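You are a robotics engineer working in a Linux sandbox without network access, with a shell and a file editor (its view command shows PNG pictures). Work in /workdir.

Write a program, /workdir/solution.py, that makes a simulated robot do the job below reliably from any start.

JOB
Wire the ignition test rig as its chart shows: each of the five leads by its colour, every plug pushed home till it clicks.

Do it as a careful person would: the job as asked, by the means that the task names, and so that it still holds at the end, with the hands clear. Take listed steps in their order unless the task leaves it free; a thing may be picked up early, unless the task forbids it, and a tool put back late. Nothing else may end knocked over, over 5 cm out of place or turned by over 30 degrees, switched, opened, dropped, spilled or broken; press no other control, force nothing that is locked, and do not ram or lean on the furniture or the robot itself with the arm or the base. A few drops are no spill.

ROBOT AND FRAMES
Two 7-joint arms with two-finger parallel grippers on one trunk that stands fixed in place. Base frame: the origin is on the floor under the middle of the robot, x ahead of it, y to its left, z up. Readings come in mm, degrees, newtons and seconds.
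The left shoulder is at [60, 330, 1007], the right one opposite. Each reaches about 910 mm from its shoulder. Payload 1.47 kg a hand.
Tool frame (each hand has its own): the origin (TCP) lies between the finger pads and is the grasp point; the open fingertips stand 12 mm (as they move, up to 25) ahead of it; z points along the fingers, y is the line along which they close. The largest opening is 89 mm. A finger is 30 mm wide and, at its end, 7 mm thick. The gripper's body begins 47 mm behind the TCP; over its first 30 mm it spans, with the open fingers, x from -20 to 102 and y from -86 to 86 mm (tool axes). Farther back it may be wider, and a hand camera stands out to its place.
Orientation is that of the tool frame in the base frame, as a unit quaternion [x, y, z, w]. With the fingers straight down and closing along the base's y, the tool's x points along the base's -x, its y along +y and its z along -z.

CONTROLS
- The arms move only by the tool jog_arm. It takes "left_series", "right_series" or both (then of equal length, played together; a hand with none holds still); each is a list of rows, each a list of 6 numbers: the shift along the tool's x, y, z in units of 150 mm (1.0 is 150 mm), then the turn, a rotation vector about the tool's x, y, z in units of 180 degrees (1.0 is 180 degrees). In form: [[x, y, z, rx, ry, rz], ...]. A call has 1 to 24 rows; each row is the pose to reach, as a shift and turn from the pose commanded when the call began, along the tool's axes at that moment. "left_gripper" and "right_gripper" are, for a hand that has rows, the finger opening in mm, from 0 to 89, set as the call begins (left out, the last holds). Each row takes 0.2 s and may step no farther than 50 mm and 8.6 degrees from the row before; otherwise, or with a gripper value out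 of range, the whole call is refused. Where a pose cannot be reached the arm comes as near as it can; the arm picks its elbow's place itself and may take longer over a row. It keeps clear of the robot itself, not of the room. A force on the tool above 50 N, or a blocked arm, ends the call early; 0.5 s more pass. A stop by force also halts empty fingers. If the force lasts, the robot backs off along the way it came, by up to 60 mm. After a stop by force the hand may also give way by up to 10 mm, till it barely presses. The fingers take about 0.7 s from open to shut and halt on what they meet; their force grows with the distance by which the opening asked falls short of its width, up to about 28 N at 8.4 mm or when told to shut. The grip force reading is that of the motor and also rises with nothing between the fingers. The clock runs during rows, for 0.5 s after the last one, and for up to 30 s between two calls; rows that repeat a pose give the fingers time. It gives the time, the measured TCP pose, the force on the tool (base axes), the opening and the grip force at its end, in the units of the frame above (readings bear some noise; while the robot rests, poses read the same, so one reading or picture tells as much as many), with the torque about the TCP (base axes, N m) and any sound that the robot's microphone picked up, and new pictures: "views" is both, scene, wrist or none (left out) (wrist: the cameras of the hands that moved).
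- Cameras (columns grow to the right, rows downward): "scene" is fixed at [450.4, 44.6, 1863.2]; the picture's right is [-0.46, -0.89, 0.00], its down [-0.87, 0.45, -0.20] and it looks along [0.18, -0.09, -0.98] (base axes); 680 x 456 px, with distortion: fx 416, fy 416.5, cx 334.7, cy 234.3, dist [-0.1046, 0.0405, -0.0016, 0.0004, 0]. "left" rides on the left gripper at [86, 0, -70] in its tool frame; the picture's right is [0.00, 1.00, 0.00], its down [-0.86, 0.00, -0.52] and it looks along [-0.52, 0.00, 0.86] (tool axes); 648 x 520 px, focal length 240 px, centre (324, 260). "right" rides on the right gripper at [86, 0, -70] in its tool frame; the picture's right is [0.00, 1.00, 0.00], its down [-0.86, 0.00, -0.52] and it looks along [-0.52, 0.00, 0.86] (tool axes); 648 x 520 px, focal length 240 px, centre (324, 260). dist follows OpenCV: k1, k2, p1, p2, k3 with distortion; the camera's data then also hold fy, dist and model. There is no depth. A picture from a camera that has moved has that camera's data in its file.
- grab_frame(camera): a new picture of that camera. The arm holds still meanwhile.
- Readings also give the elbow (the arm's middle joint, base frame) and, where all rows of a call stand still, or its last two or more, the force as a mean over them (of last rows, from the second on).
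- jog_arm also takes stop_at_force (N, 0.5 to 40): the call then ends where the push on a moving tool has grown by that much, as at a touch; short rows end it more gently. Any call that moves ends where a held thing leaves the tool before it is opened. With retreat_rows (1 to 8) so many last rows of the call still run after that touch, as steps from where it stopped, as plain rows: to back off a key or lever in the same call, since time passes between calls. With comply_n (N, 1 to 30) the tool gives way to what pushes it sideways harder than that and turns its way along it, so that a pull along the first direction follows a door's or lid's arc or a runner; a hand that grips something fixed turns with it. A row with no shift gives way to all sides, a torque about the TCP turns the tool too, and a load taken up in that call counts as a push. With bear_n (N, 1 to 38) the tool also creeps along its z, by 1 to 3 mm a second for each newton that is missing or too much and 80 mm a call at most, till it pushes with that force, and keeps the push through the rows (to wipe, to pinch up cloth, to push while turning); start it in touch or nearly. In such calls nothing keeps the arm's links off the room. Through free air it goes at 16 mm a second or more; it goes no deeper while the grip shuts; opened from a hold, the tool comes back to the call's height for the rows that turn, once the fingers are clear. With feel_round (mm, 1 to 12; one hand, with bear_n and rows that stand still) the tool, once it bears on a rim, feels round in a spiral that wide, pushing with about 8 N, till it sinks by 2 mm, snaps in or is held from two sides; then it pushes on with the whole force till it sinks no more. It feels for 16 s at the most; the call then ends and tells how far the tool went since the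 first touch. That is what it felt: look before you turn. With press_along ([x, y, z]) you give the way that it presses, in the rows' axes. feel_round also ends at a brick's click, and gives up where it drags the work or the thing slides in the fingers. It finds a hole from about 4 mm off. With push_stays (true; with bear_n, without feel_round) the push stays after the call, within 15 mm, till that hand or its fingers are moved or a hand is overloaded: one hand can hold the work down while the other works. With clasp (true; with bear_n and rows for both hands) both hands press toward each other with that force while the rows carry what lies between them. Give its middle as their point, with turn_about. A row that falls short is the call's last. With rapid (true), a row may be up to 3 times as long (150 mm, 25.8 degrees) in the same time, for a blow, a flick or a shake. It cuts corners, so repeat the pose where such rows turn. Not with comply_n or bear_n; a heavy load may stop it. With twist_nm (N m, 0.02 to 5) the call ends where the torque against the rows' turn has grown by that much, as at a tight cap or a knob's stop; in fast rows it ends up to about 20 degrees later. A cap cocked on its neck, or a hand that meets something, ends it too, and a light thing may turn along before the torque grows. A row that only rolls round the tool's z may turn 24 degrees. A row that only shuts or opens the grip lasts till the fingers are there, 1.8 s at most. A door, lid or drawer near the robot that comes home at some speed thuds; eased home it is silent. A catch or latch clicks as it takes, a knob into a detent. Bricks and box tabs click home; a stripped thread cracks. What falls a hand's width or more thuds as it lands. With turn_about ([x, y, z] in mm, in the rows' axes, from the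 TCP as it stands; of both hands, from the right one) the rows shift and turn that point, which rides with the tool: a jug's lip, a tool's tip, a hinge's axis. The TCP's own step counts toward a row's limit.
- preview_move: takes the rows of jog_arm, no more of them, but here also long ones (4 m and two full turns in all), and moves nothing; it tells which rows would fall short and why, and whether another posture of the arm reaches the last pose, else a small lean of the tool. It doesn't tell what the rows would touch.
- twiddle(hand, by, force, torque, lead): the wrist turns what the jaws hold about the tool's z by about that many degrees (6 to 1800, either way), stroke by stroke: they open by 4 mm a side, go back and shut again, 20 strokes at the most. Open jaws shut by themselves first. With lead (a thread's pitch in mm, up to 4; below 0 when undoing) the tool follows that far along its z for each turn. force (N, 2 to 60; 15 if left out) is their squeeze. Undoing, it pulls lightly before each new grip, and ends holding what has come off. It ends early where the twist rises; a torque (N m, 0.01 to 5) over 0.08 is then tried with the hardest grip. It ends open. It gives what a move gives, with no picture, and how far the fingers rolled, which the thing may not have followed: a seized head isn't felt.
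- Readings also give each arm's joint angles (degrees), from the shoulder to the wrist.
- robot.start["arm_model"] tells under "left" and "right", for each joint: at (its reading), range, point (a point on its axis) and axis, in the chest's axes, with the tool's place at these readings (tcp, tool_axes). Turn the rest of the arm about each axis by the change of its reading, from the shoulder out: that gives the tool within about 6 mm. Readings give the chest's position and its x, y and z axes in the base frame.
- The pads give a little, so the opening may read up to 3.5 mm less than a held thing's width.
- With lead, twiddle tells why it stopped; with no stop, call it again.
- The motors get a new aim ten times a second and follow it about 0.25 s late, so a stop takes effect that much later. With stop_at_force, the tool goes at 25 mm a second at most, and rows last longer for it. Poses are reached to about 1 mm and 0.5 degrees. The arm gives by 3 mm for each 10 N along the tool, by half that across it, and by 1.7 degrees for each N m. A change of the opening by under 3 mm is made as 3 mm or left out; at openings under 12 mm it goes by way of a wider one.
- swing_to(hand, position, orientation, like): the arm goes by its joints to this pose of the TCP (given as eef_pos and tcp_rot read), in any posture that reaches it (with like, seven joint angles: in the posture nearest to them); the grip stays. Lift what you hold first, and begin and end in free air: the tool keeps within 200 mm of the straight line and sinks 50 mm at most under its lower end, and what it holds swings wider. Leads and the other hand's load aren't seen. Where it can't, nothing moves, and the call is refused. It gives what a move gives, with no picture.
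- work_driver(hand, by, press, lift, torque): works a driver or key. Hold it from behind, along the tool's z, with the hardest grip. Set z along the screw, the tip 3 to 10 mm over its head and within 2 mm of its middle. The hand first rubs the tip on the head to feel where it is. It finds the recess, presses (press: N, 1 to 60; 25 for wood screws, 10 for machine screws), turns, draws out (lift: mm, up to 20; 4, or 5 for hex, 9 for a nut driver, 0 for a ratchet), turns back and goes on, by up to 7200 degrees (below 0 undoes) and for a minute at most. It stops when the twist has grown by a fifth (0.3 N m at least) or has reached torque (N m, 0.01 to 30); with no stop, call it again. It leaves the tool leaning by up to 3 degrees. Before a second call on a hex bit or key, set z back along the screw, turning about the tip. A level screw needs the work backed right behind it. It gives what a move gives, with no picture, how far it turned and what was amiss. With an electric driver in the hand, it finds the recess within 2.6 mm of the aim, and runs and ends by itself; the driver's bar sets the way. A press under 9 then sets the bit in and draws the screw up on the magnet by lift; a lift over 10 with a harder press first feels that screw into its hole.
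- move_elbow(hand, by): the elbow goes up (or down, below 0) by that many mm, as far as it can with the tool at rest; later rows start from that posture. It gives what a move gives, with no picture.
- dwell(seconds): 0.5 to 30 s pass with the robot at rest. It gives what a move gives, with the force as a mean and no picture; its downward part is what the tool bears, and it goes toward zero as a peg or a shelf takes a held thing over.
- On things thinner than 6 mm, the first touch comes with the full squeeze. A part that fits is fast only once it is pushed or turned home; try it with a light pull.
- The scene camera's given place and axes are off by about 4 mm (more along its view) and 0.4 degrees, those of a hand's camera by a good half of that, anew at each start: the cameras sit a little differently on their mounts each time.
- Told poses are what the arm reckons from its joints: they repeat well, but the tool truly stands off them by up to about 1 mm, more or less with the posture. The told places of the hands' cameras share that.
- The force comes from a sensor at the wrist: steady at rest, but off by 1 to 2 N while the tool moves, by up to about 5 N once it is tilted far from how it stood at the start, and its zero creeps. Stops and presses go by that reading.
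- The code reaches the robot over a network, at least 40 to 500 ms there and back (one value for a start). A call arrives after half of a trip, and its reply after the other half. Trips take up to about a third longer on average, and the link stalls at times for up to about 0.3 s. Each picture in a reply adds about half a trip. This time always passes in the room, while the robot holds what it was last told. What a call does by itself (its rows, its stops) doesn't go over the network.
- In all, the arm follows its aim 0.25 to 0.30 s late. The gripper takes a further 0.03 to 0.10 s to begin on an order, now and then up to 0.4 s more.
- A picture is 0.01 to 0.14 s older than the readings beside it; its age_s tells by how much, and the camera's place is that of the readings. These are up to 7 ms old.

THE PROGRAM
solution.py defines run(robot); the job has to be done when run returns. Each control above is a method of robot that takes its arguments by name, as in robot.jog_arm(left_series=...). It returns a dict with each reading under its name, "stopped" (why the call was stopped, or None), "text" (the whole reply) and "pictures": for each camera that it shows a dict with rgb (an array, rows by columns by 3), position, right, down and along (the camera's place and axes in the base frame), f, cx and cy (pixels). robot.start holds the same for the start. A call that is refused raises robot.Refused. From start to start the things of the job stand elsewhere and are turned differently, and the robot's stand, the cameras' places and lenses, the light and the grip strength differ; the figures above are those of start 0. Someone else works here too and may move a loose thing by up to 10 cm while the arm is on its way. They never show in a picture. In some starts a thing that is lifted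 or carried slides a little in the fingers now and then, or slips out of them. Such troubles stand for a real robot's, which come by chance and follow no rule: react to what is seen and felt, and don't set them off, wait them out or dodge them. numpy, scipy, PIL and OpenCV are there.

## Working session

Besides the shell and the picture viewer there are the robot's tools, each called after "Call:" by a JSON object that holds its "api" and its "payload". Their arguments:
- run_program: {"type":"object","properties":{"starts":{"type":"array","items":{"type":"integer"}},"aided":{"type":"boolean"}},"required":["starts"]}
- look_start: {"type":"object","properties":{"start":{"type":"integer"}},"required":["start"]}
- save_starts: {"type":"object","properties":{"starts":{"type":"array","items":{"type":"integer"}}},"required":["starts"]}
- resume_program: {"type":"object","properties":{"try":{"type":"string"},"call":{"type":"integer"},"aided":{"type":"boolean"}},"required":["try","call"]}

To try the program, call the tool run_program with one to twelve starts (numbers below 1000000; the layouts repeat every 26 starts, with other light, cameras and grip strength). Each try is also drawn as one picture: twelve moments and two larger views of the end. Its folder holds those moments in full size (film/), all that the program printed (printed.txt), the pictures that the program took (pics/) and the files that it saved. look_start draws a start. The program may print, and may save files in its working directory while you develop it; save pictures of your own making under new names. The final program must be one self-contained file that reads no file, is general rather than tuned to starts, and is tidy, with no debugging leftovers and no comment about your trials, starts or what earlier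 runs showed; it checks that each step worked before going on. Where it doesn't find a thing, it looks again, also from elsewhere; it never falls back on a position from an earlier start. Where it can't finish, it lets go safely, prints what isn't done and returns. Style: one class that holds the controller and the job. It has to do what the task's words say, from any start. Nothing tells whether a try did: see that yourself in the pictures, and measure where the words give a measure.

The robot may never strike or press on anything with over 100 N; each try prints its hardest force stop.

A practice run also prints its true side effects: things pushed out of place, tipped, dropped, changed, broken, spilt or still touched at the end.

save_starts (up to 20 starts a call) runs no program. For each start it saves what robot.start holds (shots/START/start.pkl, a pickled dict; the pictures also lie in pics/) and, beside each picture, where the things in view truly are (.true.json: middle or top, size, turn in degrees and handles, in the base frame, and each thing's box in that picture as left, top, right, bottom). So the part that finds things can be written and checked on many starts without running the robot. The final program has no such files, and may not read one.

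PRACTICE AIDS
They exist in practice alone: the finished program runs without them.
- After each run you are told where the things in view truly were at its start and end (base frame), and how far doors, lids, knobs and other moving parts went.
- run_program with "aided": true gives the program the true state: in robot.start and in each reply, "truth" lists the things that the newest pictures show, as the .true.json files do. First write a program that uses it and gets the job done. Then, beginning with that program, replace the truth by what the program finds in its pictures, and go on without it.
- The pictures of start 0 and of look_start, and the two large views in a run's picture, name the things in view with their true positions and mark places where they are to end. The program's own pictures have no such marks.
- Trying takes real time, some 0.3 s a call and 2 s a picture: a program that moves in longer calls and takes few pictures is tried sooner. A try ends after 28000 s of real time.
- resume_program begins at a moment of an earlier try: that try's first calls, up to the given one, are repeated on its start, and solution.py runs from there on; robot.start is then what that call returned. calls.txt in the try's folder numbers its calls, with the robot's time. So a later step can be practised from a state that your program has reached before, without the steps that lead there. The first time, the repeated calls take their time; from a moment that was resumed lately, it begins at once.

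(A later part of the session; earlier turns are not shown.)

```bash
cd /workdir; sed -n 420,777p src/c_job.py; cat src/z_dev.py
```

```text
        """The best plan for the lead that should go next, or None if no plug is in sight."""
        plans = [plan for plug in plugs for plan in self.plans(plug, plugs)]
        bests = {plan.plug.colour: plan for plan in sorted(plans, key=lambda plan: -plan.cost)}
        return min(bests.values(), key=lambda plan: plan.cost - 0.7 * plan.chore, default=None)

    # Taking a plug from the bench.

    def hover(self, hand, plug):
        """Look at a plug from just above it; gives it as it lies now, with the way to take it."""
        for _ in range(3):
            grasp = self.best_grasp(hand, plug, self.obstacles(), 1.5)
            if grasp is None:
                break
            above = advanced(grasp.pose, -78)
            if not self.approach(hand, [advanced(above, -40), above], grasp.opening):
                break
            area = np.clip(plug.middle[:2] + np.array([[-75.0], [75.0]]), *BENCH)
            seen = fit_lying_plug(self.map_area(hand, area, 0.8, self.obstacles()), plug.colour, *plug.middle[:2])
            if seen.quality < 0.45:
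                break
            if distance(seen.middle, plug.middle) < 8 and abs(wrap(seen.yaw - plug.yaw)) < 20:
                return seen, self.best_grasp(hand, seen, self.obstacles(), 1.5)
            plug = seen
        return plug, None

    def close_on(self, grasp):
        """Come down over a plug and grip it; gives where its middle is in the tool, or None.

        The fingers stop short of the bench where a lead lies there.
        """
        hand = grasp.hand
        short = grasp.beside > 12 and grasp.upright
        descent = [advanced(grasp.pose, depth) for depth in (range(-7, -3) if short else range(-4, 4))]
        for _ in range(2 * self.move({hand: [advanced(grasp.pose, -60), advanced(grasp.pose, -20)]}, grasp.opening)):
            touched = not self.move({hand: descent}, step=4, stop_at_force=2.5)
            if self.pose(hand)[2] < grasp.pose[2] + 5.5:
                self.move({hand: [advanced(self.pose(hand), -0.4 * touched)]})
                self.set_grip(hand, 0)
                if abs(self.readings[f"{hand}_opening"] - 2 * PLUG_RADIUS) > 1.2:
                    break
                gap = self.pose(hand)[2] - grasp.pose[2]
                return grasp.held + (0, 0, 0.4 if touched and gap < 2.4 else gap)
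        self.let_go(hand, grasp.opening)
        return None

    def pick_up(self, hand, plug):
        """Take a lying plug; gives where its middle is in the tool, or None."""
        plug, grasp = self.hover(hand, plug)
        covered = bool(grasp) and grasp.between > 25 and not self.setbacks_at(plug)
        held = self.close_on(grasp) if grasp and not covered else None
        if held is None:
            self.note_setback(plug, hand, grasp, 8 if covered else 1)
        return held

    def lift_path(self, hand):
        """A way up that first draws the pin out from under any lead across it."""
        start = advanced(self.pose(hand), -3)
        back = advanced(start, -6) - np.pad(22 * heading(start[3]), (0, 3))
        low = back if room(placed(hand_points(2 * PLUG_RADIUS + 4), back), self.obstacles()) > 1 else start
        return [start, low, advanced(low, low[2] - CARRY_Z - USUAL_HOLD[2])]

    # Bringing a plug home.

    def slacken(self, hand):
        """Give way to a lead that pulls the hand aside, keeping off the rig."""
        pull = np.linalg.norm(self.force(hand)[:2])
        if pull > 1.2:
            goal = self.pose(hand) + np.pad(35 * self.force(hand)[:2] / pull, (0, 4))
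            goal[0] = min(goal[0], -80)
            self.move({hand: [goal]}, step=10, stop_at_force=float(min(pull + 5, PUSH)))

    def rise(self, hand, opening):
        """Open a little, rise, open wide and go on up till any lead caught on the fingers must be felt."""
        self.set_grip(hand, opening)
        pose = self.pose(hand)
        above = advanced(pose, min(pose[2] - LOW_Z, 0))
        if pose[0] > -35 and abs(pose[3]) < 10:
            pose[0] -= 3
            above[0] = min(above[0], pose[0])
        if not self.move({hand: [pose, above]}, step=25, stop_at_force=4):
            return False
        self.set_grip(hand, 89)
        if np.linalg.norm(self.force(hand)) > 4:
            self.set_grip(hand, opening)
            return False
        clear = above + 0.4 * (mirrored(STATIONS[0])[hand][0] - above)
        clear[2:4] = max(above[2], CLEAR_Z), above[3]
        return self.move({hand: [clear]}, step=25, stop_at_force=4) or not self.readings["stopped"]

    def let_go(self, hand, opening=22):
        """Let go and rise clear. A lead that is caught on the fingers is given slack and tipped off them,
        or at last drawn away from the rig till it slides off or its plug comes out."""
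        for roll in (0, 45, -45, 0, 45, -45):
            if self.rise(hand, opening):
                return
            self.slacken(hand)
            x, y, _, yaw, _, _ = self.pose(hand)
            if roll:
                path = [np.array([min(x, -100), y, LOW_Z, yaw, 0, turn]) for turn in (0, roll)]
                self.move({hand: path}, 89, step=25, stop_at_force=6)
        self.move({hand: [np.array([BENCH[0, 0], y, LOW_Z, yaw, 0, 0])]}, 89, step=25, stop_at_force=30)

    def has_plug(self, hand):
        return self.readings[f"{hand}_opening"] > PLUG_RADIUS

    def carry(self, hand, path):
        """Lead a held plug along a path; where its lead holds it back, give way instead."""
        if self.has_plug(hand) and not self.move({hand: path}, step=25, stop_at_force=6):
            self.slacken(hand)
            return False
        return self.has_plug(hand)

    def put_down(self, hand, held, spot):
        pose = holding(held, spot.middle, spot.yaw)
        if not self.carry(hand, [advanced(pose, PLUG_RADIUS - CARRY_Z), advanced(pose, -8)]):
            pose = self.pose(hand)
            pose[2:] = held[2] + PLUG_RADIUS, pose[3], 0, 0
        if self.has_plug(hand):
            self.move({hand: [advanced(pose, depth) for depth in range(-6, 4)]}, step=5, stop_at_force=3)

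    def press(self, hand, tip, rock=0.0):
        """Push a held plug firmly toward the rig, rocking it about its tip by so many degrees."""
        start = self.pose(hand)
        path = [holding(tip, placed(tip, start) + (step * (0.7 if rock else 1.5), 0, 0), start[3], start[5],
                        start[4] + rock * np.sin(step * np.pi / 4)) for step in range(1, 22 if not rock else 43)]
        borne = np.linalg.norm(self.force(hand))
        self.move({hand: path}, stop_at_force=float(np.clip(PUSH - borne, 12, PUSH)))

    def push_home(self, hand, colour, held, socket, roll):
        """Push the held plug into a socket, and tell whether it clicked."""
        tip, tilt, touch = held, 0.0, None
        clicks = self.heard["snap"]

        def at(depth):
            return holding(tip, np.array([depth, SOCKET_Y[socket], SOCKET_Z]), 0, roll, -tilt)

        def depth():
            return placed(tip, self.pose(hand))[0]

        def clicked():
            return self.heard["snap"] > clicks

        for attempt in range(3):
            view = self.tool_view(hand)
            marks = sight_held_plug(view, colour, held)
            seen, sure = held_tilt(view, marks, held)
            seen *= (sure and abs(seen) > 2.5, sure, not sure)[attempt]
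            tip = held_middle(view, marks, held, seen, touch) + PIN_TIP * plug_axes(seen)[0]
            for tilt in np.linspace(seen, 0, 9):
                home = at(PIN_TIP - BARREL_END)
                if self.spare_reach(hand, home) > 10 and room(placed(hand_points(13), home), RIG_BOXES) > 1:
                    break
            if abs(seen - tilt) > 5:
                continue
            if not (self.carry(hand, [at(-8)]) and self.carry(hand, [at(-6)])):
                break
            self.move({hand: [at(10)]}, step=1.5, stop_at_force=6)
            on_face = depth() < 3.5 and not clicked()
            if on_face and attempt == 0:
                touch = self.pose(hand)
            else:
                if on_face:
                    self.move({hand: [self.pose(hand)]}, bear_n=10, feel_round=5,
                              press_along=plug_axes(tilt)[0].tolist())
                if self.has_plug(hand):
                    self.press(hand, tip)
                if self.has_plug(hand) and not clicked() and depth() > 3.5:
                    self.press(hand, tip, rock=3.5)
                if clicked():
                    return True
            self.shift(hand, (-depth() - 9, 0, 0), step=4)
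            if not self.has_plug(hand):
                break
        return False

    def deliver(self, hand, colour, held, socket, path):
        """Carry a held plug along a path and on into its socket, or else lay it down again."""
        firm = REAR_HOLD[0] <= held[0] <= USUAL_HOLD[0] and held[2] < FINGER_TIP - 1.4
        roll = self.roll_for(hand, socket) if firm else None
        front = np.array([CARRY_X, SOCKET_Y[socket], CARRY_Z])
        near = self.pose(hand) if path[-1][2] < 2 * CARRY_Z else holding(held, front, 0)
        if roll is not None:
            path = path + [holding(held, place, 0, roll)
                           for place in (front, seat(socket) + (-36, 0, 6), seat(socket) - (24, 0, 0))]
        if not self.carry(hand, path):
            self.troubles[colour] += 8 * self.has_plug(hand)
        elif roll is not None and self.push_home(hand, colour, held, socket, roll):
            self.seated.add(socket)
            self.troubles[colour] = 0
        elif roll is not None:
            self.misses[hand, socket] += 1
            self.carry(hand, [holding(held, front, 0, roll)])
        if socket not in self.seated and self.has_plug(hand):
            self.put_down(hand, held, self.clear_spot(hand, colour, socket, near))
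        self.let_go(hand)

    def carry_out(self, plan):
        hand = plan.hand
        self.troubles[plan.plug.colour] += 2
        held = self.pick_up(hand, plan.plug)
        if held is None:
            return
        path = self.lift_path(hand)
        if plan.path:
            path += [np.array([min(path[-1][0], CARRY_X), path[-1][1], 200, 0, 0, 0]), *plan.path]
        self.deliver(hand, plan.plug.colour, held, plan.socket, path)

    # Plugs that are in their sockets.

    def take_seated(self, socket):
        """Close the nearer hand where that socket's plug should be; gives the hand, or None if it can't."""
        hand = max(SIDES, key=lambda hand: self.spare_reach(hand, holding(REAR_HOLD, seat(socket), 0)))
        pose = holding(REAR_HOLD, seat(socket), 0, self.roll_for(hand, socket) or 0)
        if self.approach(hand, [advanced(pose, -110), advanced(pose, -30)], 22):
            self.move({hand: [pose]}, step=5, stop_at_force=4)
            if self.pose(hand)[2] < pose[2] + 4:
                self.set_grip(hand, 0)
                return hand
        self.let_go(hand)
        return None

    def seat_gaps(self):
        """How far short of home each socket's plug is seen to be; endless where none is seen."""
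        sights = []
        for pose in ((-50, 240, 170, 5, 0, 0), (-50, 110, 170, 5, 0, 0)):
            self.travel(mirrored(pose), 89)
            for hand, side in SIDES.items():
                area = np.array([[-110, side * pose[1] - 170], [90, side * pose[1] + 170]])
                top = self.map_area(hand, area, 1.0, [])
                sights.append([gap_at(top, colour, socket) for socket, colour in enumerate(self.chart)])
        gaps = np.ma.masked_invalid(sights).mean(axis=0).filled(np.inf)
        return gaps - min(np.median(gaps), -1.0)

    def check_seats(self):
        """Push on each plug that may not be home, and replug any that stays out. Once all are in,
        each gets that push, as a tug on its lead can draw it back by less than the cameras show."""
        pushed = set()
        for _ in range(3):
            gaps = dict(enumerate(self.seat_gaps()))
            stuck = [socket for socket in pushed & self.seated if 4.5 < gaps[socket] < np.inf]
            doubtful = [socket for socket, gap in gaps.items() if socket not in pushed
                        and (gap > 1.5 or self.all_seated() if socket in self.seated else gap < np.inf)]
            if not stuck and not doubtful:
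                return
            for socket in doubtful:
                if not self.push_on(socket, gaps[socket]):
                    stuck.append(socket)
            for socket in stuck:
                self.replug(socket)
            pushed.update(doubtful)

    def push_on(self, socket, gap):
        """Feel for the plug in a socket and push it home; it is seen to be short by about that gap.
        Gives False for a plug that is there but has never clicked."""
        hand = self.take_seated(socket)
        if hand is None:
            return True
        there, clicks = self.has_plug(hand), self.heard["snap"]
        if there:
            tip = REAR_HOLD + (PIN_TIP - min(gap, 14)) * plug_axes(0)[0]
            self.press(hand, tip)
            if self.heard["snap"] == clicks and 4.5 < gap < np.inf:
                self.press(hand, tip, rock=3.5)
            if self.heard["snap"] > clicks:
                self.seated.add(socket)
        else:
            self.seated.discard(socket)
        self.let_go(hand)
        return socket in self.seated or not there

    def replug(self, socket):
        """Pull a plug and plug it in again; on the way, a loose far end is lifted off the other leads
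        and laid on a clear spot."""
        colour = self.chart[socket]
        loose = bool(self.sockets(colour))
        hand = self.take_seated(socket)
        if hand is None:
            return
        if self.has_plug(hand) and not self.shift(hand, (-30, 0, 0), step=3, stop_at_force=25):
            self.let_go(hand)
            return
        self.seated.discard(socket)
        front = holding(REAR_HOLD, np.array([CARRY_X, SOCKET_Y[socket], CARRY_Z]), 0)
        path = [front, *self.hoist(hand, colour, socket).path] if loose else [front]
        self.deliver(hand, colour, REAR_HOLD, socket, path)

    def draw_out(self, colour):
        """Pinch a lead where it lies free, lift it off the others and lay it along the bench's front edge."""
        grasps = []
        for stretch, hand in product([part for top in self.tops for part in find_stretches(top, colour)], SIDES):
            grasp = self.grasp(hand, stretch, 0.0, self.obstacles(), 2.5)
            if grasp:
                grasp.cost += sum(clutter(stretch, 0.0)) / 12 + 6 * len(self.setbacks_at(stretch))
                grasps.append((grasp, stretch))
        if not grasps:
            return
        grasp, stretch = min(grasps, key=lambda pair: pair[0].cost)
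        hand, side, front = grasp.hand, SIDES[grasp.hand], BENCH[0, 0] + 60
        self.note_setback(stretch, hand, grasp, 0)
        if self.approach(hand, [advanced(grasp.pose, -120), advanced(grasp.pose, -20)], grasp.opening):
            self.move({hand: [advanced(grasp.pose, 3)]}, step=2, stop_at_force=2.5)
            self.set_grip(hand, 0)
            path = [advanced(grasp.pose, -80), np.array([front, 0, self.lead_length(colour), 0, 60, 0]),
                    np.array([front, 300 * side, 60, 0, 0, 0])]
            if not self.move({hand: path}, step=25, stop_at_force=8):
                self.slacken(hand)
                pose = self.pose(hand)
                self.move({hand: [np.array([*pose[:2], 60, pose[3], 0, 0])]}, step=25, stop_at_force=4)
        self.let_go(hand)

    def lay_anew(self, colour):
        """Get a lead out from under the others, by its seated plug or else by the lead itself."""
        self.relaid[colour] += 1
        self.troubles[colour] = 0
        seated = self.sockets(colour, seated=True)
        if seated:
            self.replug(seated[0])
        else:
            self.draw_out(colour)

    # The job.

    def wire(self):
        idle, pops = 0, 0
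        for _ in range(70):
            if self.all_seated() or self.heard["pop"] > pops or idle == len(STATIONS):
                self.check_seats()
                pops = self.heard["pop"]
                if self.all_seated():
                    return
            plan = self.next_plan(self.survey(STATIONS[idle % len(STATIONS)]))
            idle = 0 if plan else idle + 1
            if plan and plan.hand:
                self.carry_out(plan)
            elif plan:
                self.lay_anew(plan.plug.colour)
            elif idle > len(STATIONS):
                self.lay_anew(min(filter(self.sockets, COLOURS), key=self.relaid.__getitem__))
                idle = 0
        self.check_seats()

    def do_job(self):
        for hand in SIDES:
            self.spread_elbow(hand)
        if not (self.find_rig() and self.calibrate()):
            print("Not done: the rig's sockets were not found, so no lead is plugged in.")
        elif not self.read_chart():
            print("Not done: the chart could not be read, so no lead is plugged in.")
        else:
            self.wire()
            for socket, colour in enumerate(self.chart):
                if socket not in self.seated:
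                    print(f"Not done: no {colour} plug is home in socket {socket + 1} from the left.")
        self.move({hand: [self.parked(hand)] for hand in SIDES})


def run(robot):
    RigWirer(robot).do_job()


# ---- development harness ----
import functools, traceback, time, pickle
np.set_printoptions(precision=1, suppress=True, linewidth=200)
_LOG = None
_N = [0, 0]
def _log(*a):
    _LOG.write('  ' * _N[1] + ' '.join(str(x) for x in a) + '\n'); _LOG.flush()
def _f(v):
    if isinstance(v, SimpleNamespace):
        if hasattr(v, 'quality'): return f"{v.colour}({v.middle[0]:.0f},{v.middle[1]:.0f},{v.yaw:.0f} q{v.quality:.2f} c{np.round(clutter(v,-6)).astype(int).tolist()})"
        return '{' + ' '.join(f'{k}={_f(x)}' for k, x in vars(v).items() if k not in ('rgb', 'top')) + '}'
    if isinstance(v, (list, tuple)): return '[' + ' '.join(map(_f, v)) + ']'
    if isinstance(v, float): return f'{v:.1f}'
    return str(v)
class _Robot:
    def __init__(s, r): s.r = r; s.start = r.start; s.Refused = r.Refused; s.w = None
    def __getattr__(s, name):
        fn = getattr(s.r, name)
        def call(**k):
            _N[0] += 1
            try: r = fn(**k)
            except s.r.Refused as e: _log(f'#{_N[0]} Error refused', name, str(e)[:200]); raise
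            if name == 'grab_frame': _log(f'#{_N[0]} pic', k['camera']); return r
            hands = [h for h in SIDES if h + '_series' in k or k.get('hand') == h]
            opts = {a: b for a, b in k.items() if 'series' not in a and a not in ('like', 'orientation', 'position')}
            ex = [l[:170] for l in r['text'].split('\n') if not any(w in l for w in ('eef_pos', 'tcp_rot', 'joint angles', 'joints allow', 'elbow:', 'chest', 'clock', 'opening:', 'grip_force', 'wrist_force', 'torque:', 'mean force', 'as much as was asked'))]
            old = s.w.readings; s.w.readings = {**old, **r}
            txt = ' | '.join(f"{h[0]} {s.w.pose(h)} F{r[h+'_wrist_force']} o{r[h+'_opening']}" for h in hands)
            s.w.readings = old
            _log(f'#{_N[0]} t{r["clock"]:.0f}', txt, ' '.join(f'{a[-7:]}={b}' for a, b in opts.items()), ex or '')
            return r
        return call
def _wrap(name):
    fn = getattr(RigWirer, name)
    @functools.wraps(fn)
    def g(self, *a, **k):
        _log('>', name, _f(a)); _N[1] += 1
        try: r = fn(self, *a, **k)
        finally: _N[1] -= 1
        _log('<', name, _f(r), *( ['array([' + ', '.join(f'{v:.2f}' for v in np.r_[np.zeros(7), self.mount['left'], np.zeros(3), self.mount['right']]) + '])', self.origin, self.rig_yaw] if name == 'calibrate' else []))
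        if name == 'survey': _log('= seated', sorted(self.seated), 'J', *[np.round(self.readings[h + '_joint angles']).astype(int) for h in SIDES])
        return r
    setattr(RigWirer, name, g)
for _n in ('find_rig calibrate read_chart survey hover pick_up put_down push_home carry_out close_on push_on deliver take_seated check_seats replug seat_gaps spread_elbow feel_bench slacken draw_out rise').split():
    if hasattr(RigWirer, _n): _wrap(_n)
def _trace(name):
    fn = globals()[name]
    def g(*a):
        r = fn(*a)
        if name != 'gap_at' or r < 99: _log('~', name, _f(a[1:] if name == 'gap_at' else a[3:]), _f(r))
        return r
    globals()[name] = g
for _n in ('held_tilt', 'held_middle'): _trace(_n)
def run(robot):
    global _LOG
    _LOG = open('log.txt', 'w'); r = _Robot(robot); w = RigWirer(r); r.w = w
    try: w.do_job()
    except Exception: _log(traceback.format_exc()); print(traceback.format_exc()[-600:])
    print('seated', len(w.seated))
```

Call:
{"api": "run_program", "payload": {"starts": [169,157,158,163,164,170]}}

```text
start 169: the program ran to its end; ended at 1202 s after 469 calls; force stops 0; side effects: none; picture: runs/029_start169/film.png
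truly, at the start (base frame, mm): black lead middle [570.0, 70.0, 746.0]; black plug middle [613.0, 334.0, 746.0], turned -27.0 degrees; black plug middle [566.0, -201.0, 746.0], turned 174.0 degrees; blue lead middle [606.0, -124.0, 744.0]; blue plug middle [553.0, 116.0, 747.0], turned 5.0 degrees; blue plug middle [681.0, -359.0, 746.0], turned 15.0 degrees; red lead middle [600.0, 193.0, 744.0]; red plug middle [642.0, 412.0, 746.0], turned -4.0 degrees; red plug middle [569.0, -28.0, 747.0], turned -152.0 degrees; green lead middle [613.0, -106.0, 742.0]; green plug middle [635.0, 117.0, 746.0], turned 2.0 degrees; green plug middle [589.0, -330.0, 746.0], turned -176.0 degrees; yellow lead middle [676.0, 157.0, 743.0]; yellow plug middle [687.0, 351.0, 746.0], turned -4.0 degrees; yellow plug middle [663.0, -37.0, 746.0], turned 176.0 degrees
truly, at the end (base frame, mm): black lead middle [590.0, -92.0, 757.0]; black plug middle [712.0, 75.0, 776.0], turned 92.0 degrees; black plug middle [712.0, -250.0, 777.0], turned -91.0 degrees; blue lead middle [614.0, 9.0, 759.0]; blue plug middle [712.0, 115.0, 777.0], turned -92.0 degrees; blue plug middle [712.0, -158.0, 776.0], turned 119.0 degrees; red lead middle [630.0, -142.0, 758.0]; red plug middle [712.0, -67.0, 777.0], turned 62.0 degrees; red plug middle [712.0, -294.0, 776.0], turned -50.0 degrees; green lead middle [632.0, 73.0, 758.0]; green plug middle [712.0, 228.0, 777.0], turned 163.0 degrees; green plug middle [712.0, -2.0, 777.0], turned -92.0 degrees; yellow lead middle [622.0, 244.0, 756.0]; yellow plug middle [712.0, 320.0, 777.0], turned -93.0 degrees; yellow plug middle [712.0, 155.0, 776.0], turned -90.0 degrees
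seated 10

start 157: the program ran to its end; ended at 1089 s after 422 calls; force stops 0; side effects: none; picture: runs/029_start157/film.png
truly, at the start (base frame, mm): black lead middle [553.0, 33.0, 742.0]; black plug middle [606.0, 301.0, 746.0], turned -12.0 degrees; black plug middle [496.0, -235.0, 746.0], turned 166.0 degrees; blue lead middle [578.0, -38.0, 744.0]; blue plug middle [613.0, 206.0, 747.0], turned 4.0 degrees; blue plug middle [540.0, -283.0, 746.0], turned 171.0 degrees; red lead middle [608.0, 201.0, 743.0]; red plug middle [622.0, 425.0, 746.0], turned -2.0 degrees; red plug middle [585.0, -23.0, 746.0], turned 168.0 degrees; green lead middle [608.0, -104.0, 742.0]; green plug middle [616.0, 124.0, 746.0], turned -2.0 degrees; green plug middle [598.0, -331.0, 746.0], turned 177.0 degrees; yellow lead middle [674.0, 102.0, 743.0]; yellow plug middle [654.0, 295.0, 746.0], turned 6.0 degrees; yellow plug middle [693.0, -92.0, 746.0], turned -174.0 degrees
truly, at the end (base frame, mm): black lead middle [591.0, -37.0, 751.0]; black plug middle [712.0, 125.0, 777.0], turned 102.0 degrees; black plug middle [712.0, -200.0, 777.0], turned -135.0 degrees; blue lead middle [637.0, 69.0, 768.0]; blue plug middle [712.0, 165.0, 777.0], turned 88.0 degrees; blue plug middle [712.0, -108.0, 777.0], turned -89.0 degrees; red lead middle [612.0, -150.0, 759.0]; red plug middle [712.0, -17.0, 777.0], turned 93.0 degrees; red plug middle [712.0, -244.0, 777.0], turned -92.0 degrees; green lead middle [602.0, 160.0, 757.0]; green plug middle [712.0, 278.0, 777.0], turned 138.0 degrees; green plug middle [712.0, 47.0, 777.0], turned -92.0 degrees; yellow lead middle [659.0, 249.0, 755.0]; yellow plug middle [712.0, 370.0, 777.0], turned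 -156.0 degrees; yellow plug middle [712.0, 205.0, 777.0], turned -93.0 degrees; orange shop t-shirt middle [758.0, -566.0, 784.0], its own corners (two of the hem, then the upper outer ends) [[750.0, -473.0, 743.0], [776.0, -577.0, 742.0], [629.0, -486.0, 752.0], [817.0, -498.0, 741.0]], the middle of its top edge [726.0, -677.0, 745.0], 12% lying open
seated 10

start 158: the program ran to its end; ended at 1342 s after 481 calls; force stops 0; side effects: none; picture: runs/029_start158/film.png
truly, at the start (base frame, mm): black lead middle [400.0, 129.0, 742.0]; black plug middle [401.0, 404.0, 746.0], turned 0.0 degrees; black plug middle [398.0, -145.0, 746.0], turned 180.0 degrees; blue lead middle [480.0, -82.0, 743.0]; blue plug middle [555.0, 154.0, 746.0], turned 153.0 degrees; blue plug middle [432.0, -325.0, 746.0], turned 171.0 degrees; red lead middle [514.0, 177.0, 742.0]; red plug middle [530.0, 402.0, 746.0], turned -5.0 degrees; red plug middle [500.0, -49.0, 746.0], turned 175.0 degrees; green lead middle [523.0, -156.0, 742.0]; green plug middle [566.0, 65.0, 746.0], turned 155.0 degrees; green plug middle [517.0, -382.0, 746.0], turned 180.0 degrees; yellow lead middle [570.0, -13.0, 743.0]; yellow plug middle [575.0, 182.0, 746.0], turned -2.0 degrees; yellow plug middle [563.0, -207.0, 746.0], turned 178.0 degrees
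truly, at the end (base frame, mm): black lead middle [489.0, -139.0, 756.0]; black plug middle [612.0, 25.0, 777.0], turned 102.0 degrees; black plug middle [612.0, -300.0, 777.0], turned -105.0 degrees; blue lead middle [500.0, -72.0, 759.0]; blue plug middle [612.0, 65.0, 777.0], turned -87.0 degrees; blue plug middle [612.0, -208.0, 777.0], turned 87.0 degrees; red lead middle [506.0, -238.0, 758.0]; red plug middle [612.0, -117.0, 777.0], turned 90.0 degrees; red plug middle [612.0, -344.0, 776.0], turned -150.0 degrees; green lead middle [533.0, 15.0, 763.0]; green plug middle [612.0, 178.0, 777.0], turned 98.0 degrees; green plug middle [612.0, -53.0, 777.0], turned -110.0 degrees; yellow lead middle [542.0, 194.0, 766.0]; yellow plug middle [612.0, 270.0, 777.0], turned -97.0 degrees; yellow plug middle [612.0, 105.0, 776.0], turned 163.0 degrees; orange shop t-shirt middle [658.0, -666.0, 784.0], its own corners (two of the hem, then the upper outer ends) [[650.0, -573.0, 743.0], [676.0, -677.0, 742.0], [529.0, -586.0, 752.0], [717.0, -598.0, 741.0]], the middle of its top edge [626.0, -777.0, 745.0], 12% lying open
seated 10

start 163: the program ran to its end; ended at 1735 s after 670 calls; force stops 0; side effects: none; picture: runs/029_start163/film.png
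truly, at the start (base frame, mm): black lead middle [603.0, -79.0, 744.0]; black plug middle [555.0, 178.0, 747.0], turned 117.0 degrees; black plug middle [616.0, -351.0, 746.0], turned -174.0 degrees; blue lead middle [474.0, -76.0, 742.0]; blue plug middle [501.0, 171.0, 746.0], turned -7.0 degrees; blue plug middle [444.0, -322.0, 746.0], turned 173.0 degrees; red lead middle [584.0, 140.0, 742.0]; red plug middle [612.0, 363.0, 746.0], turned -8.0 degrees; red plug middle [553.0, -83.0, 746.0], turned -177.0 degrees; green lead middle [532.0, -103.0, 742.0]; green plug middle [551.0, 124.0, 746.0], turned -5.0 degrees; green plug middle [511.0, -329.0, 746.0], turned 175.0 degrees; yellow lead middle [611.0, 72.0, 743.0]; yellow plug middle [596.0, 265.0, 747.0], turned 91.0 degrees; yellow plug middle [623.0, -122.0, 746.0], turned -177.0 degrees
truly, at the end (base frame, mm): black lead middle [539.0, -136.0, 755.0]; black plug middle [662.0, 25.0, 777.0], turned 91.0 degrees; black plug middle [662.0, -300.0, 777.0], turned 141.0 degrees; blue lead middle [547.0, -64.0, 757.0]; blue plug middle [662.0, 65.0, 777.0], turned -141.0 degrees; blue plug middle [662.0, -208.0, 777.0], turned -101.0 degrees; red lead middle [590.0, -182.0, 760.0]; red plug middle [662.0, -117.0, 777.0], turned 92.0 degrees; red plug middle [662.0, -344.0, 777.0], turned 132.0 degrees; green lead middle [627.0, 11.0, 761.0]; green plug middle [662.0, 178.0, 777.0], turned 89.0 degrees; green plug middle [662.0, -53.0, 777.0], turned 89.0 degrees; yellow lead middle [574.0, 156.0, 782.0]; yellow plug middle [662.0, 270.0, 777.0], turned 101.0 degrees; yellow plug middle [662.0, 105.0, 777.0], turned -92.0 degrees
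seated 10

start 164: the program ran to its end; ended at 979 s after 358 calls; force stops 0; side effects: none; picture: runs/029_start164/film.png
truly, at the start (base frame, mm): black lead middle [533.0, 6.0, 742.0]; black plug middle [520.0, 280.0, 746.0], turned 3.0 degrees; black plug middle [545.0, -268.0, 746.0], turned -177.0 degrees; blue lead middle [477.0, -94.0, 742.0]; blue plug middle [518.0, 150.0, 746.0], turned -9.0 degrees; blue plug middle [433.0, -338.0, 746.0], turned 171.0 degrees; red lead middle [486.0, 35.0, 743.0]; red plug middle [488.0, 260.0, 746.0], turned -1.0 degrees; red plug middle [475.0, -187.0, 746.0], turned 166.0 degrees; green lead middle [564.0, -185.0, 743.0]; green plug middle [516.0, 37.0, 746.0], turned 165.0 degrees; green plug middle [620.0, -406.0, 746.0], turned -166.0 degrees; yellow lead middle [562.0, 177.0, 743.0]; yellow plug middle [552.0, 372.0, 746.0], turned 3.0 degrees; yellow plug middle [570.0, -17.0, 746.0], turned -177.0 degrees
truly, at the end (base frame, mm): black lead middle [533.0, -49.0, 754.0]; black plug middle [612.0, 75.0, 777.0], turned 90.0 degrees; black plug middle [612.0, -250.0, 777.0], turned -110.0 degrees; blue lead middle [500.0, -35.0, 753.0]; blue plug middle [612.0, 115.0, 777.0], turned -171.0 degrees; blue plug middle [612.0, -158.0, 777.0], turned -94.0 degrees; red lead middle [503.0, -182.0, 756.0]; red plug middle [612.0, -67.0, 777.0], turned 92.0 degrees; red plug middle [612.0, -294.0, 777.0], turned 107.0 degrees; green lead middle [533.0, 107.0, 772.0]; green plug middle [612.0, 228.0, 777.0], turned -91.0 degrees; green plug middle [612.0, -3.0, 777.0], turned 161.0 degrees; yellow lead middle [551.0, 191.0, 766.0]; yellow plug middle [612.0, 320.0, 777.0], turned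 -177.0 degrees; yellow plug middle [612.0, 155.0, 777.0], turned -91.0 degrees; orange shop t-shirt middle [658.0, -617.0, 784.0], its own corners (two of the hem, then the upper outer ends) [[650.0, -523.0, 743.0], [676.0, -627.0, 742.0], [529.0, -536.0, 752.0], [717.0, -548.0, 741.0]], the middle of its top edge [626.0, -727.0, 745.0], 12% lying open
seated 10

start 170: the program ran to its end; ended at 1056 s after 382 calls; force stops 0; side effects: none; picture: runs/029_start170/film.png
truly, at the start (base frame, mm): black lead middle [468.0, 242.0, 743.0]; black plug middle [444.0, 512.0, 746.0], turned 5.0 degrees; black plug middle [464.0, -19.0, 747.0], turned -117.0 degrees; blue lead middle [470.0, 118.0, 742.0]; blue plug middle [442.0, 360.0, 746.0], turned -164.0 degrees; blue plug middle [482.0, -127.0, 746.0], turned 180.0 degrees; red lead middle [574.0, 319.0, 742.0]; red plug middle [601.0, 543.0, 746.0], turned -6.0 degrees; red plug middle [545.0, 96.0, 746.0], turned 173.0 degrees; green lead middle [444.0, -24.0, 742.0]; green plug middle [419.0, 202.0, 746.0], turned 6.0 degrees; green plug middle [466.0, -251.0, 746.0], turned -174.0 degrees; yellow lead middle [581.0, 214.0, 744.0]; yellow plug middle [554.0, 406.0, 746.0], turned -169.0 degrees; yellow plug middle [590.0, 20.0, 746.0], turned -179.0 degrees
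truly, at the end (base frame, mm): black lead middle [494.0, 3.0, 755.0]; black plug middle [612.0, 175.0, 777.0], turned -106.0 degrees; black plug middle [612.0, -150.0, 777.0], turned 93.0 degrees; blue lead middle [496.0, 77.0, 755.0]; blue plug middle [612.0, 215.0, 777.0], turned 96.0 degrees; blue plug middle [612.0, -58.0, 776.0], turned -123.0 degrees; red lead middle [505.0, -88.0, 754.0]; red plug middle [612.0, 33.0, 776.0], turned 112.0 degrees; red plug middle [612.0, -194.0, 776.0], turned -101.0 degrees; green lead middle [503.0, 213.0, 754.0]; green plug middle [612.0, 328.0, 777.0], turned 179.0 degrees; green plug middle [612.0, 97.0, 776.0], turned -111.0 degrees; yellow lead middle [557.0, 299.0, 756.0]; yellow plug middle [612.0, 420.0, 776.0], turned 94.0 degrees; yellow plug middle [612.0, 255.0, 777.0], turned -92.0 degrees; orange shop t-shirt middle [658.0, -516.0, 784.0], its own corners (two of the hem, then the upper outer ends) [[650.0, -423.0, 743.0], [676.0, -527.0, 742.0], [529.0, -436.0, 752.0], [717.0, -448.0, 741.0]], the middle of its top edge [626.0, -627.0, 745.0], 12% lying open
seated 10
```

```bash
cd /workdir; python3 summ.py '029_*' -b | cut -c1-220 | head -150
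```

```text
== 029_start157 t 1089 | seated 10
  #52 yellow(-77,-5,-69 q0.87 c[0, 0, 0]) l>2 H:q0.88 z19.1 t2.5 t0.6 feel OK
  #119 red(-103,360,87 q0.85 c[0, 0, 0]) l>6 HOIST H:q0.88 z19.1 t0.6 OK +El
  #143 green(-108,56,88 q0.82 c[11, 0, 0]) l>1 H:q0.77 G21 z19.1 DOWN
  #159 red(-222,185,73 q0.82 c[0, 1, 0]) r>9 SHORT#162 SHORT#163 H:q0.82 FAIL +Er
  #185 green(-153,-176,-81 q0.72 c[0, 70, 0]) r>5 H:q0.73 c[117, 2]
  #190 red(-221,185,73 q0.82 c[0, 1, 0]) l>9 H:q0.84 z19.1 DOWN
  #226 blue(-186,-87,-74 q0.84 c[0, 8, 0]) r>7 H:q0.88 c[17, 0] z19.1 t6.3 OK +Er
  #287 CHECK_SEATS [] [ 0. 0.8 -0.5 0. 0.5 inf 0.5 1. 1.5 0.5]
  #294 green(-190,-166,-100 q0.82 c[0, 2, 0]) r>5 H:q0.87 G21 z19.1 DOWN
  #329 CHECK_SEATS [] [0. 0.5 0. 0. 0.5 0. 1. 1. 1.5 1. ] TAKE[0] TAKE[1] TAKE[2] TAKE[3] TAKE[4] TAKE[5] TAKE[6] TAKE[7] TAKE[8] TAKE[9] [ 0. 0.2 -0.5 0. 0. 0. 1. 0.5 1.5 1. ]
== 029_start158 t 1342 | seated 10
  #33 yellow(-49,217,87 q0.83 c[0, 10, 102]) l>0 H:q0.88 L-5 c[8, 110] NOGRIP
  #45 green(-107,-343,-90 q0.81 c[0, 0, 0]) r>5 HOIST H:q0.87 z19.1 t-0.1 OK
  #67 yellow(-61,-168,-91 q0.82 c[0, 0, 0]) r>2 HOIST H:q0.89 z19.1 t2.0 OK +Er
  #129 red(-126,-8,-92 q0.83 c[42, 0, 0]) r>9 H:q0.77 G13 z19.1 DOWN
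  #184 blue(-97,179,73 q0.81 c[0, 4, 62]) l>3 H:q0.88 z25.4 DOWN
  #219 red(-147,66,84 q0.78 c[85, 21, 68]) l>6 H:q0.81 G13 z19.1 DOWN slack
  #236 red(-93,-9,74 q0.79 c[0, 0, 0]) l>6 H:q0.70 G21 z19.1 DOWN slack
  #253 red(-86,-18,67 q0.79 c[0, 0, 0]) l>6 H:q0.66 G21 c[8, 60] z23.5 DOWN slack +El
  #272 red(-82,-34,57 q0.79 c[5, 0, 0]) l>6 H:q0.67 G13 c[23, 101] z24.1 DOWN slack
  #290 red(-83,-28,53 q0.83 c[134, 14, 0]) l>6 H:q0.87 c[17, 122] NOGRIP
  #302 black(-229,-104,-83 q0.80 c[0, 0, 0]) r>8 H:q0.84 z19.1 t-1.1 OK +Er
  #323 black(-226,193,93 q0.80 c[0, 2, 0]) l>4 H:q0.83 z19.1 t-1.7 OK +El
  #363 CHECK_SEATS [] [-1. 0.5 0. -0.2 0.5 0.2 inf -0.2 0.5 0.5]
  #388 CHECK_SEATS [] [-1.5 0.5 0. 0. 0.5 0.2 1.5 -0.2 0.5 0. ] TAKE[0] TAKE[1] TAKE[2] TAKE[3] TAKE[4] TAKE[5] TAKE[6] TAKE[7] TAKE[8] TAKE[9] [-1. 0.2 0.2 0.5 1. 0.2 0.5 0.2 1. 0.5]
== 029_start163 t 1735 | seated 10
  #71 black(-59,-310,-82 q0.64 c[0, 0, 0]) r>8 H:q0.81 z19.1 t-2.4 t-1.4 feel OK
  #96 black(-124,216,103 q0.69 c[0, 0, 0]) l>4 H:q0.81 z19.1 slack DOWN slack
  #133 black(-90,161,92 q0.60 c[0, 0, 0]) l>4 H:q0.69 G13 z19.1 DOWN slack
  #150 red(-118,72,79 q0.77 c[0, 17, 97]) l>6 H:q0.87 G21 c[0, 102] z22.8 DOWN
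  #223 green(-125,154,90 q0.80 c[0, 0, 8]) l>1 H:q0.77 G4 z23. DOWN slack +El
  #262 CHECK_SEATS [] [-0.5 inf 0. -0.2 inf inf -0.5 -0.2 1. 0. ]
  #269 green(-107,158,90 q0.79 c[0, 0, 0]) l>1 H:q0.73 G13 z19.1 DOWN slack
  #285 green(-192,229,108 q0.83 c[0, 0, 0]) l>1 H:q0.88 z19.1 t-2.0 t-2.0 feel OK
  #311 green(-155,-182,-95 q0.83 c[6, 2, 2]) r>5 H:q0.84 c[12, 35] z23.8 DOWN
  #327 green(-156,-48,-88 q0.86 c[0, 0, 40]) r>5 H:q0.72 c[0, 139] NOGRIP
  #339 green(-159,-53,-83 q0.85 c[0, 0, 85]) r>5 H:q0.87 G-13 c[0, 132] NOGRIP
  #351 REPLUG [1] TAKE[1] POP slack DOWN
  #365 CHECK_SEATS [] [ 0. inf 0.5 0. inf inf -0.5 -0.8 0. 0. ]
  #372 black(-153,197,51 q0.68 c[36, 105, 37]) r>4 H:q0.79 G13 z19.1 DOWN
  #408 green(-131,-37,135 q0.73 c[0, 13, 0]) l>5 H:q0.73 FAIL
  #413 green(-131,-38,134 q0.74 c[0, 10, 0]) r>5 H:q0.46 FAIL
  #442 green(-128,-43,-56 q0.74 c[0, 12, 81]) r>5 H:q0.55 G13  o5.9 NOGRIP +Er
  #463 green(-131,-44,-62 q0.78 c[0, 0, 0]) l>5 H:q0.75 NOGRIP
  #475 REPLUG [1] TAKE[1] POP slack DOWN
  #489 CHECK_SEATS [] [ 0.5 inf 0.5 0.2 1. inf -0.5 -0.5 1. 0. ]
  #496 green(-149,223,12 q0.80 c[70, 3, 0]) l>1 HOIST H:q0.86 c[6, 80] z22.9 slack DOWN
  #513 green(-132,-16,108 q0.84 c[0, 0, 0]) r>5 H:q0.72 G4 z22.1 DOWN +Er
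  #533 green(-146,187,29 q0.78 c[92, 7, 0]) l>1 H:q0.84 G-13 c[0, 27] z23. t-3.4 OK
  #553 green(-207,12,75 q0.82 c[0, 0, 0]) l>5 H:q0.87 z19.1 t-2.0 t-4.3 feel OK
  #577 CHECK_SEATS [] [ 0. 0.2 0.8 0. 0.5 -0.5 0. 0. 1. 0. ] TAKE[0] TAKE[1] TAKE[2] TAKE[3] TAKE[4] TAKE[5] TAKE[6] TAKE[7] TAKE[8] TAKE[9] [ 0. 0. -0.2 0.2 1. -0.2 0. -0.2 0.5 0. ]
== 029_start164 t 978 | seated 10
  #33 yellow(-72,357,93 q0.87 c[0, 0, 0]) l>0 H:q0.89 z19.1 t1.9X t0.1 feel OK
  #78 green(-4,-416,-75 q0.76 c[0, 0, 0]) r>5 HOIST H:q0.84 z19.1 t0.3 OK +Er
  #102 green(-205,-319,-76 q0.83 c[0, 0, 55]) r>1 H:q0.86 G-13 c[0, 29] z23.2 t-0.3 OK
  #180 black(-106,220,84 q0.63 c[35, 98, 37]) l>4 H:q0.80 G-21 NOGRIP
  #192 black(-106,220,84 q0.65 c[23, 99, 36]) l>4 H:q0.81 G21 z19.1 DOWN
  #265 CHECK_SEATS [] [ 0. 0.8 0.5 0.8 0.5 0.5 0.5 0.2 0.5 -0.5] TAKE[0] TAKE[1] TAKE[2] TAKE[3] TAKE[4] TAKE[5] TAKE[6] TAKE[7] TAKE[8] TAKE[9] [-0.5 0.5 -0.5 0.5 1. 0.2 0.5 0.5 1. 0. ]
== 029_start169 t 1202 | seated 10
  #53 yellow(-75,8,-58 q0.86 c[20, 0, 0]) l>2 H:q0.89 G21 SHORT#58 SHORT#60 slack NOGRIP +El
  #105 yellow(-74,7,-63 q0.86 c[53, 11, 0]) r>2 H:q0.89 G13 c[0, 34] z23. DOWN
  #121 REPLUG [0] TAKE[0] POP t6.9 t6.1 feel OK
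  #145 CHECK_SEATS [] [0.5 inf inf 0.2 inf inf inf 0. inf inf]
  #171 black(-57,-40,-40 q0.75 c[0, 1, 0]) r>8 H:q0.82 z19.1 LOST THUD slack
  #204 black(-166,226,92 q0.69 c[14, 27, 0]) l>4 H:q0.81 c[75, 46]
  #209 green(-90,103,91 q0.79 c[0, 0, 0]) l>1 H:q0.69 G-13 NOGRIP
  #221 red(-150,-92,-63 q0.81 c[0, 0, 0]) r>9 HOIST H:q0.87 z19.1 t1.2 OK
  #261 green(-91,107,90 q0.75 c[18, 11, 0]) l>1 H:q0.70 G13 z19.1 DOWN
  #335 CHECK_SEATS [] [0. 0.8 0.2 0.5 inf 0. 0.5 0.2 1. 0. ]
  #342 black(-180,79,91 q0.71 c[112, 23, 0]) l>4 H:q0.82 G-21 c[1, 66] z22.3 DOWN
  #376 CHECK_SEATS [] [ 0.5 0.8 0. 0.5 0.5 0. 0.5 -0.2 0.5 0. ] TAKE[0] TAKE[1] TAKE[2] TAKE[3] TAKE[4] TAKE[5] TAKE[6] TAKE[7] TAKE[8] TAKE[9] [ 0.5 0.8 -0.2 0. 0.5 0. 0.5 0.2 1. 0.5]
== 029_start170 t 1056 | seated 10
  #53 red(-79,-12,-95 q0.83 c[0, 33, 213]) r>9 H:q0.80 c[10, 175] NOGRIP
  #65 red(-24,428,83 q0.83 c[0, 0, 0]) l>6 HOIST H:q0.87 z19.1 t-0.1 OK +El
  #149 green(-184,-164,-90 q0.82 c[0, 6, 86]) r>5 H:q0.86 G-13 c[20, 131] z23.1 t-1.1 OK
  #169 black(-180,397,94 q0.78 c[0, 0, 0]) l>4 HOIST H:q0.85 z19.1 t-0.1 OK +El
  #213 blue(-143,-233,-85 q0.81 c[0, 1, 0]) r>7 H:q0.81 c[10, 31] NOGRIP
  #225 blue(-143,-233,-84 q0.82 c[3, 4, 1]) r>7 H:q0.82 G-13 c[6, 30] NOGRIP
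  #237 blue(-143,-233,-84 q0.81 c[1, 3, 1]) r>7 H:q0.82 c[8, 31] NOGRIP
  #249 blue(-192,258,88 q0.86 c[0, 0, 0]) l>3 HOIST H:q0.88 z19.1 t0.9 OK
  #289 CHECK_SEATS [] [ 0. 0. -0.8 -0.5 0.5 0.2 0.5 0.2 1.5 0.5] TAKE[0] TAKE[1] TAKE[2] TAKE[3] TAKE[4] TAKE[5] TAKE[6] TAKE[7] TAKE[8] TAKE[9] [ 0.5 -0.2 -0.8 -0.5 0. 0. 1. 0.2 1. 0.5]
```

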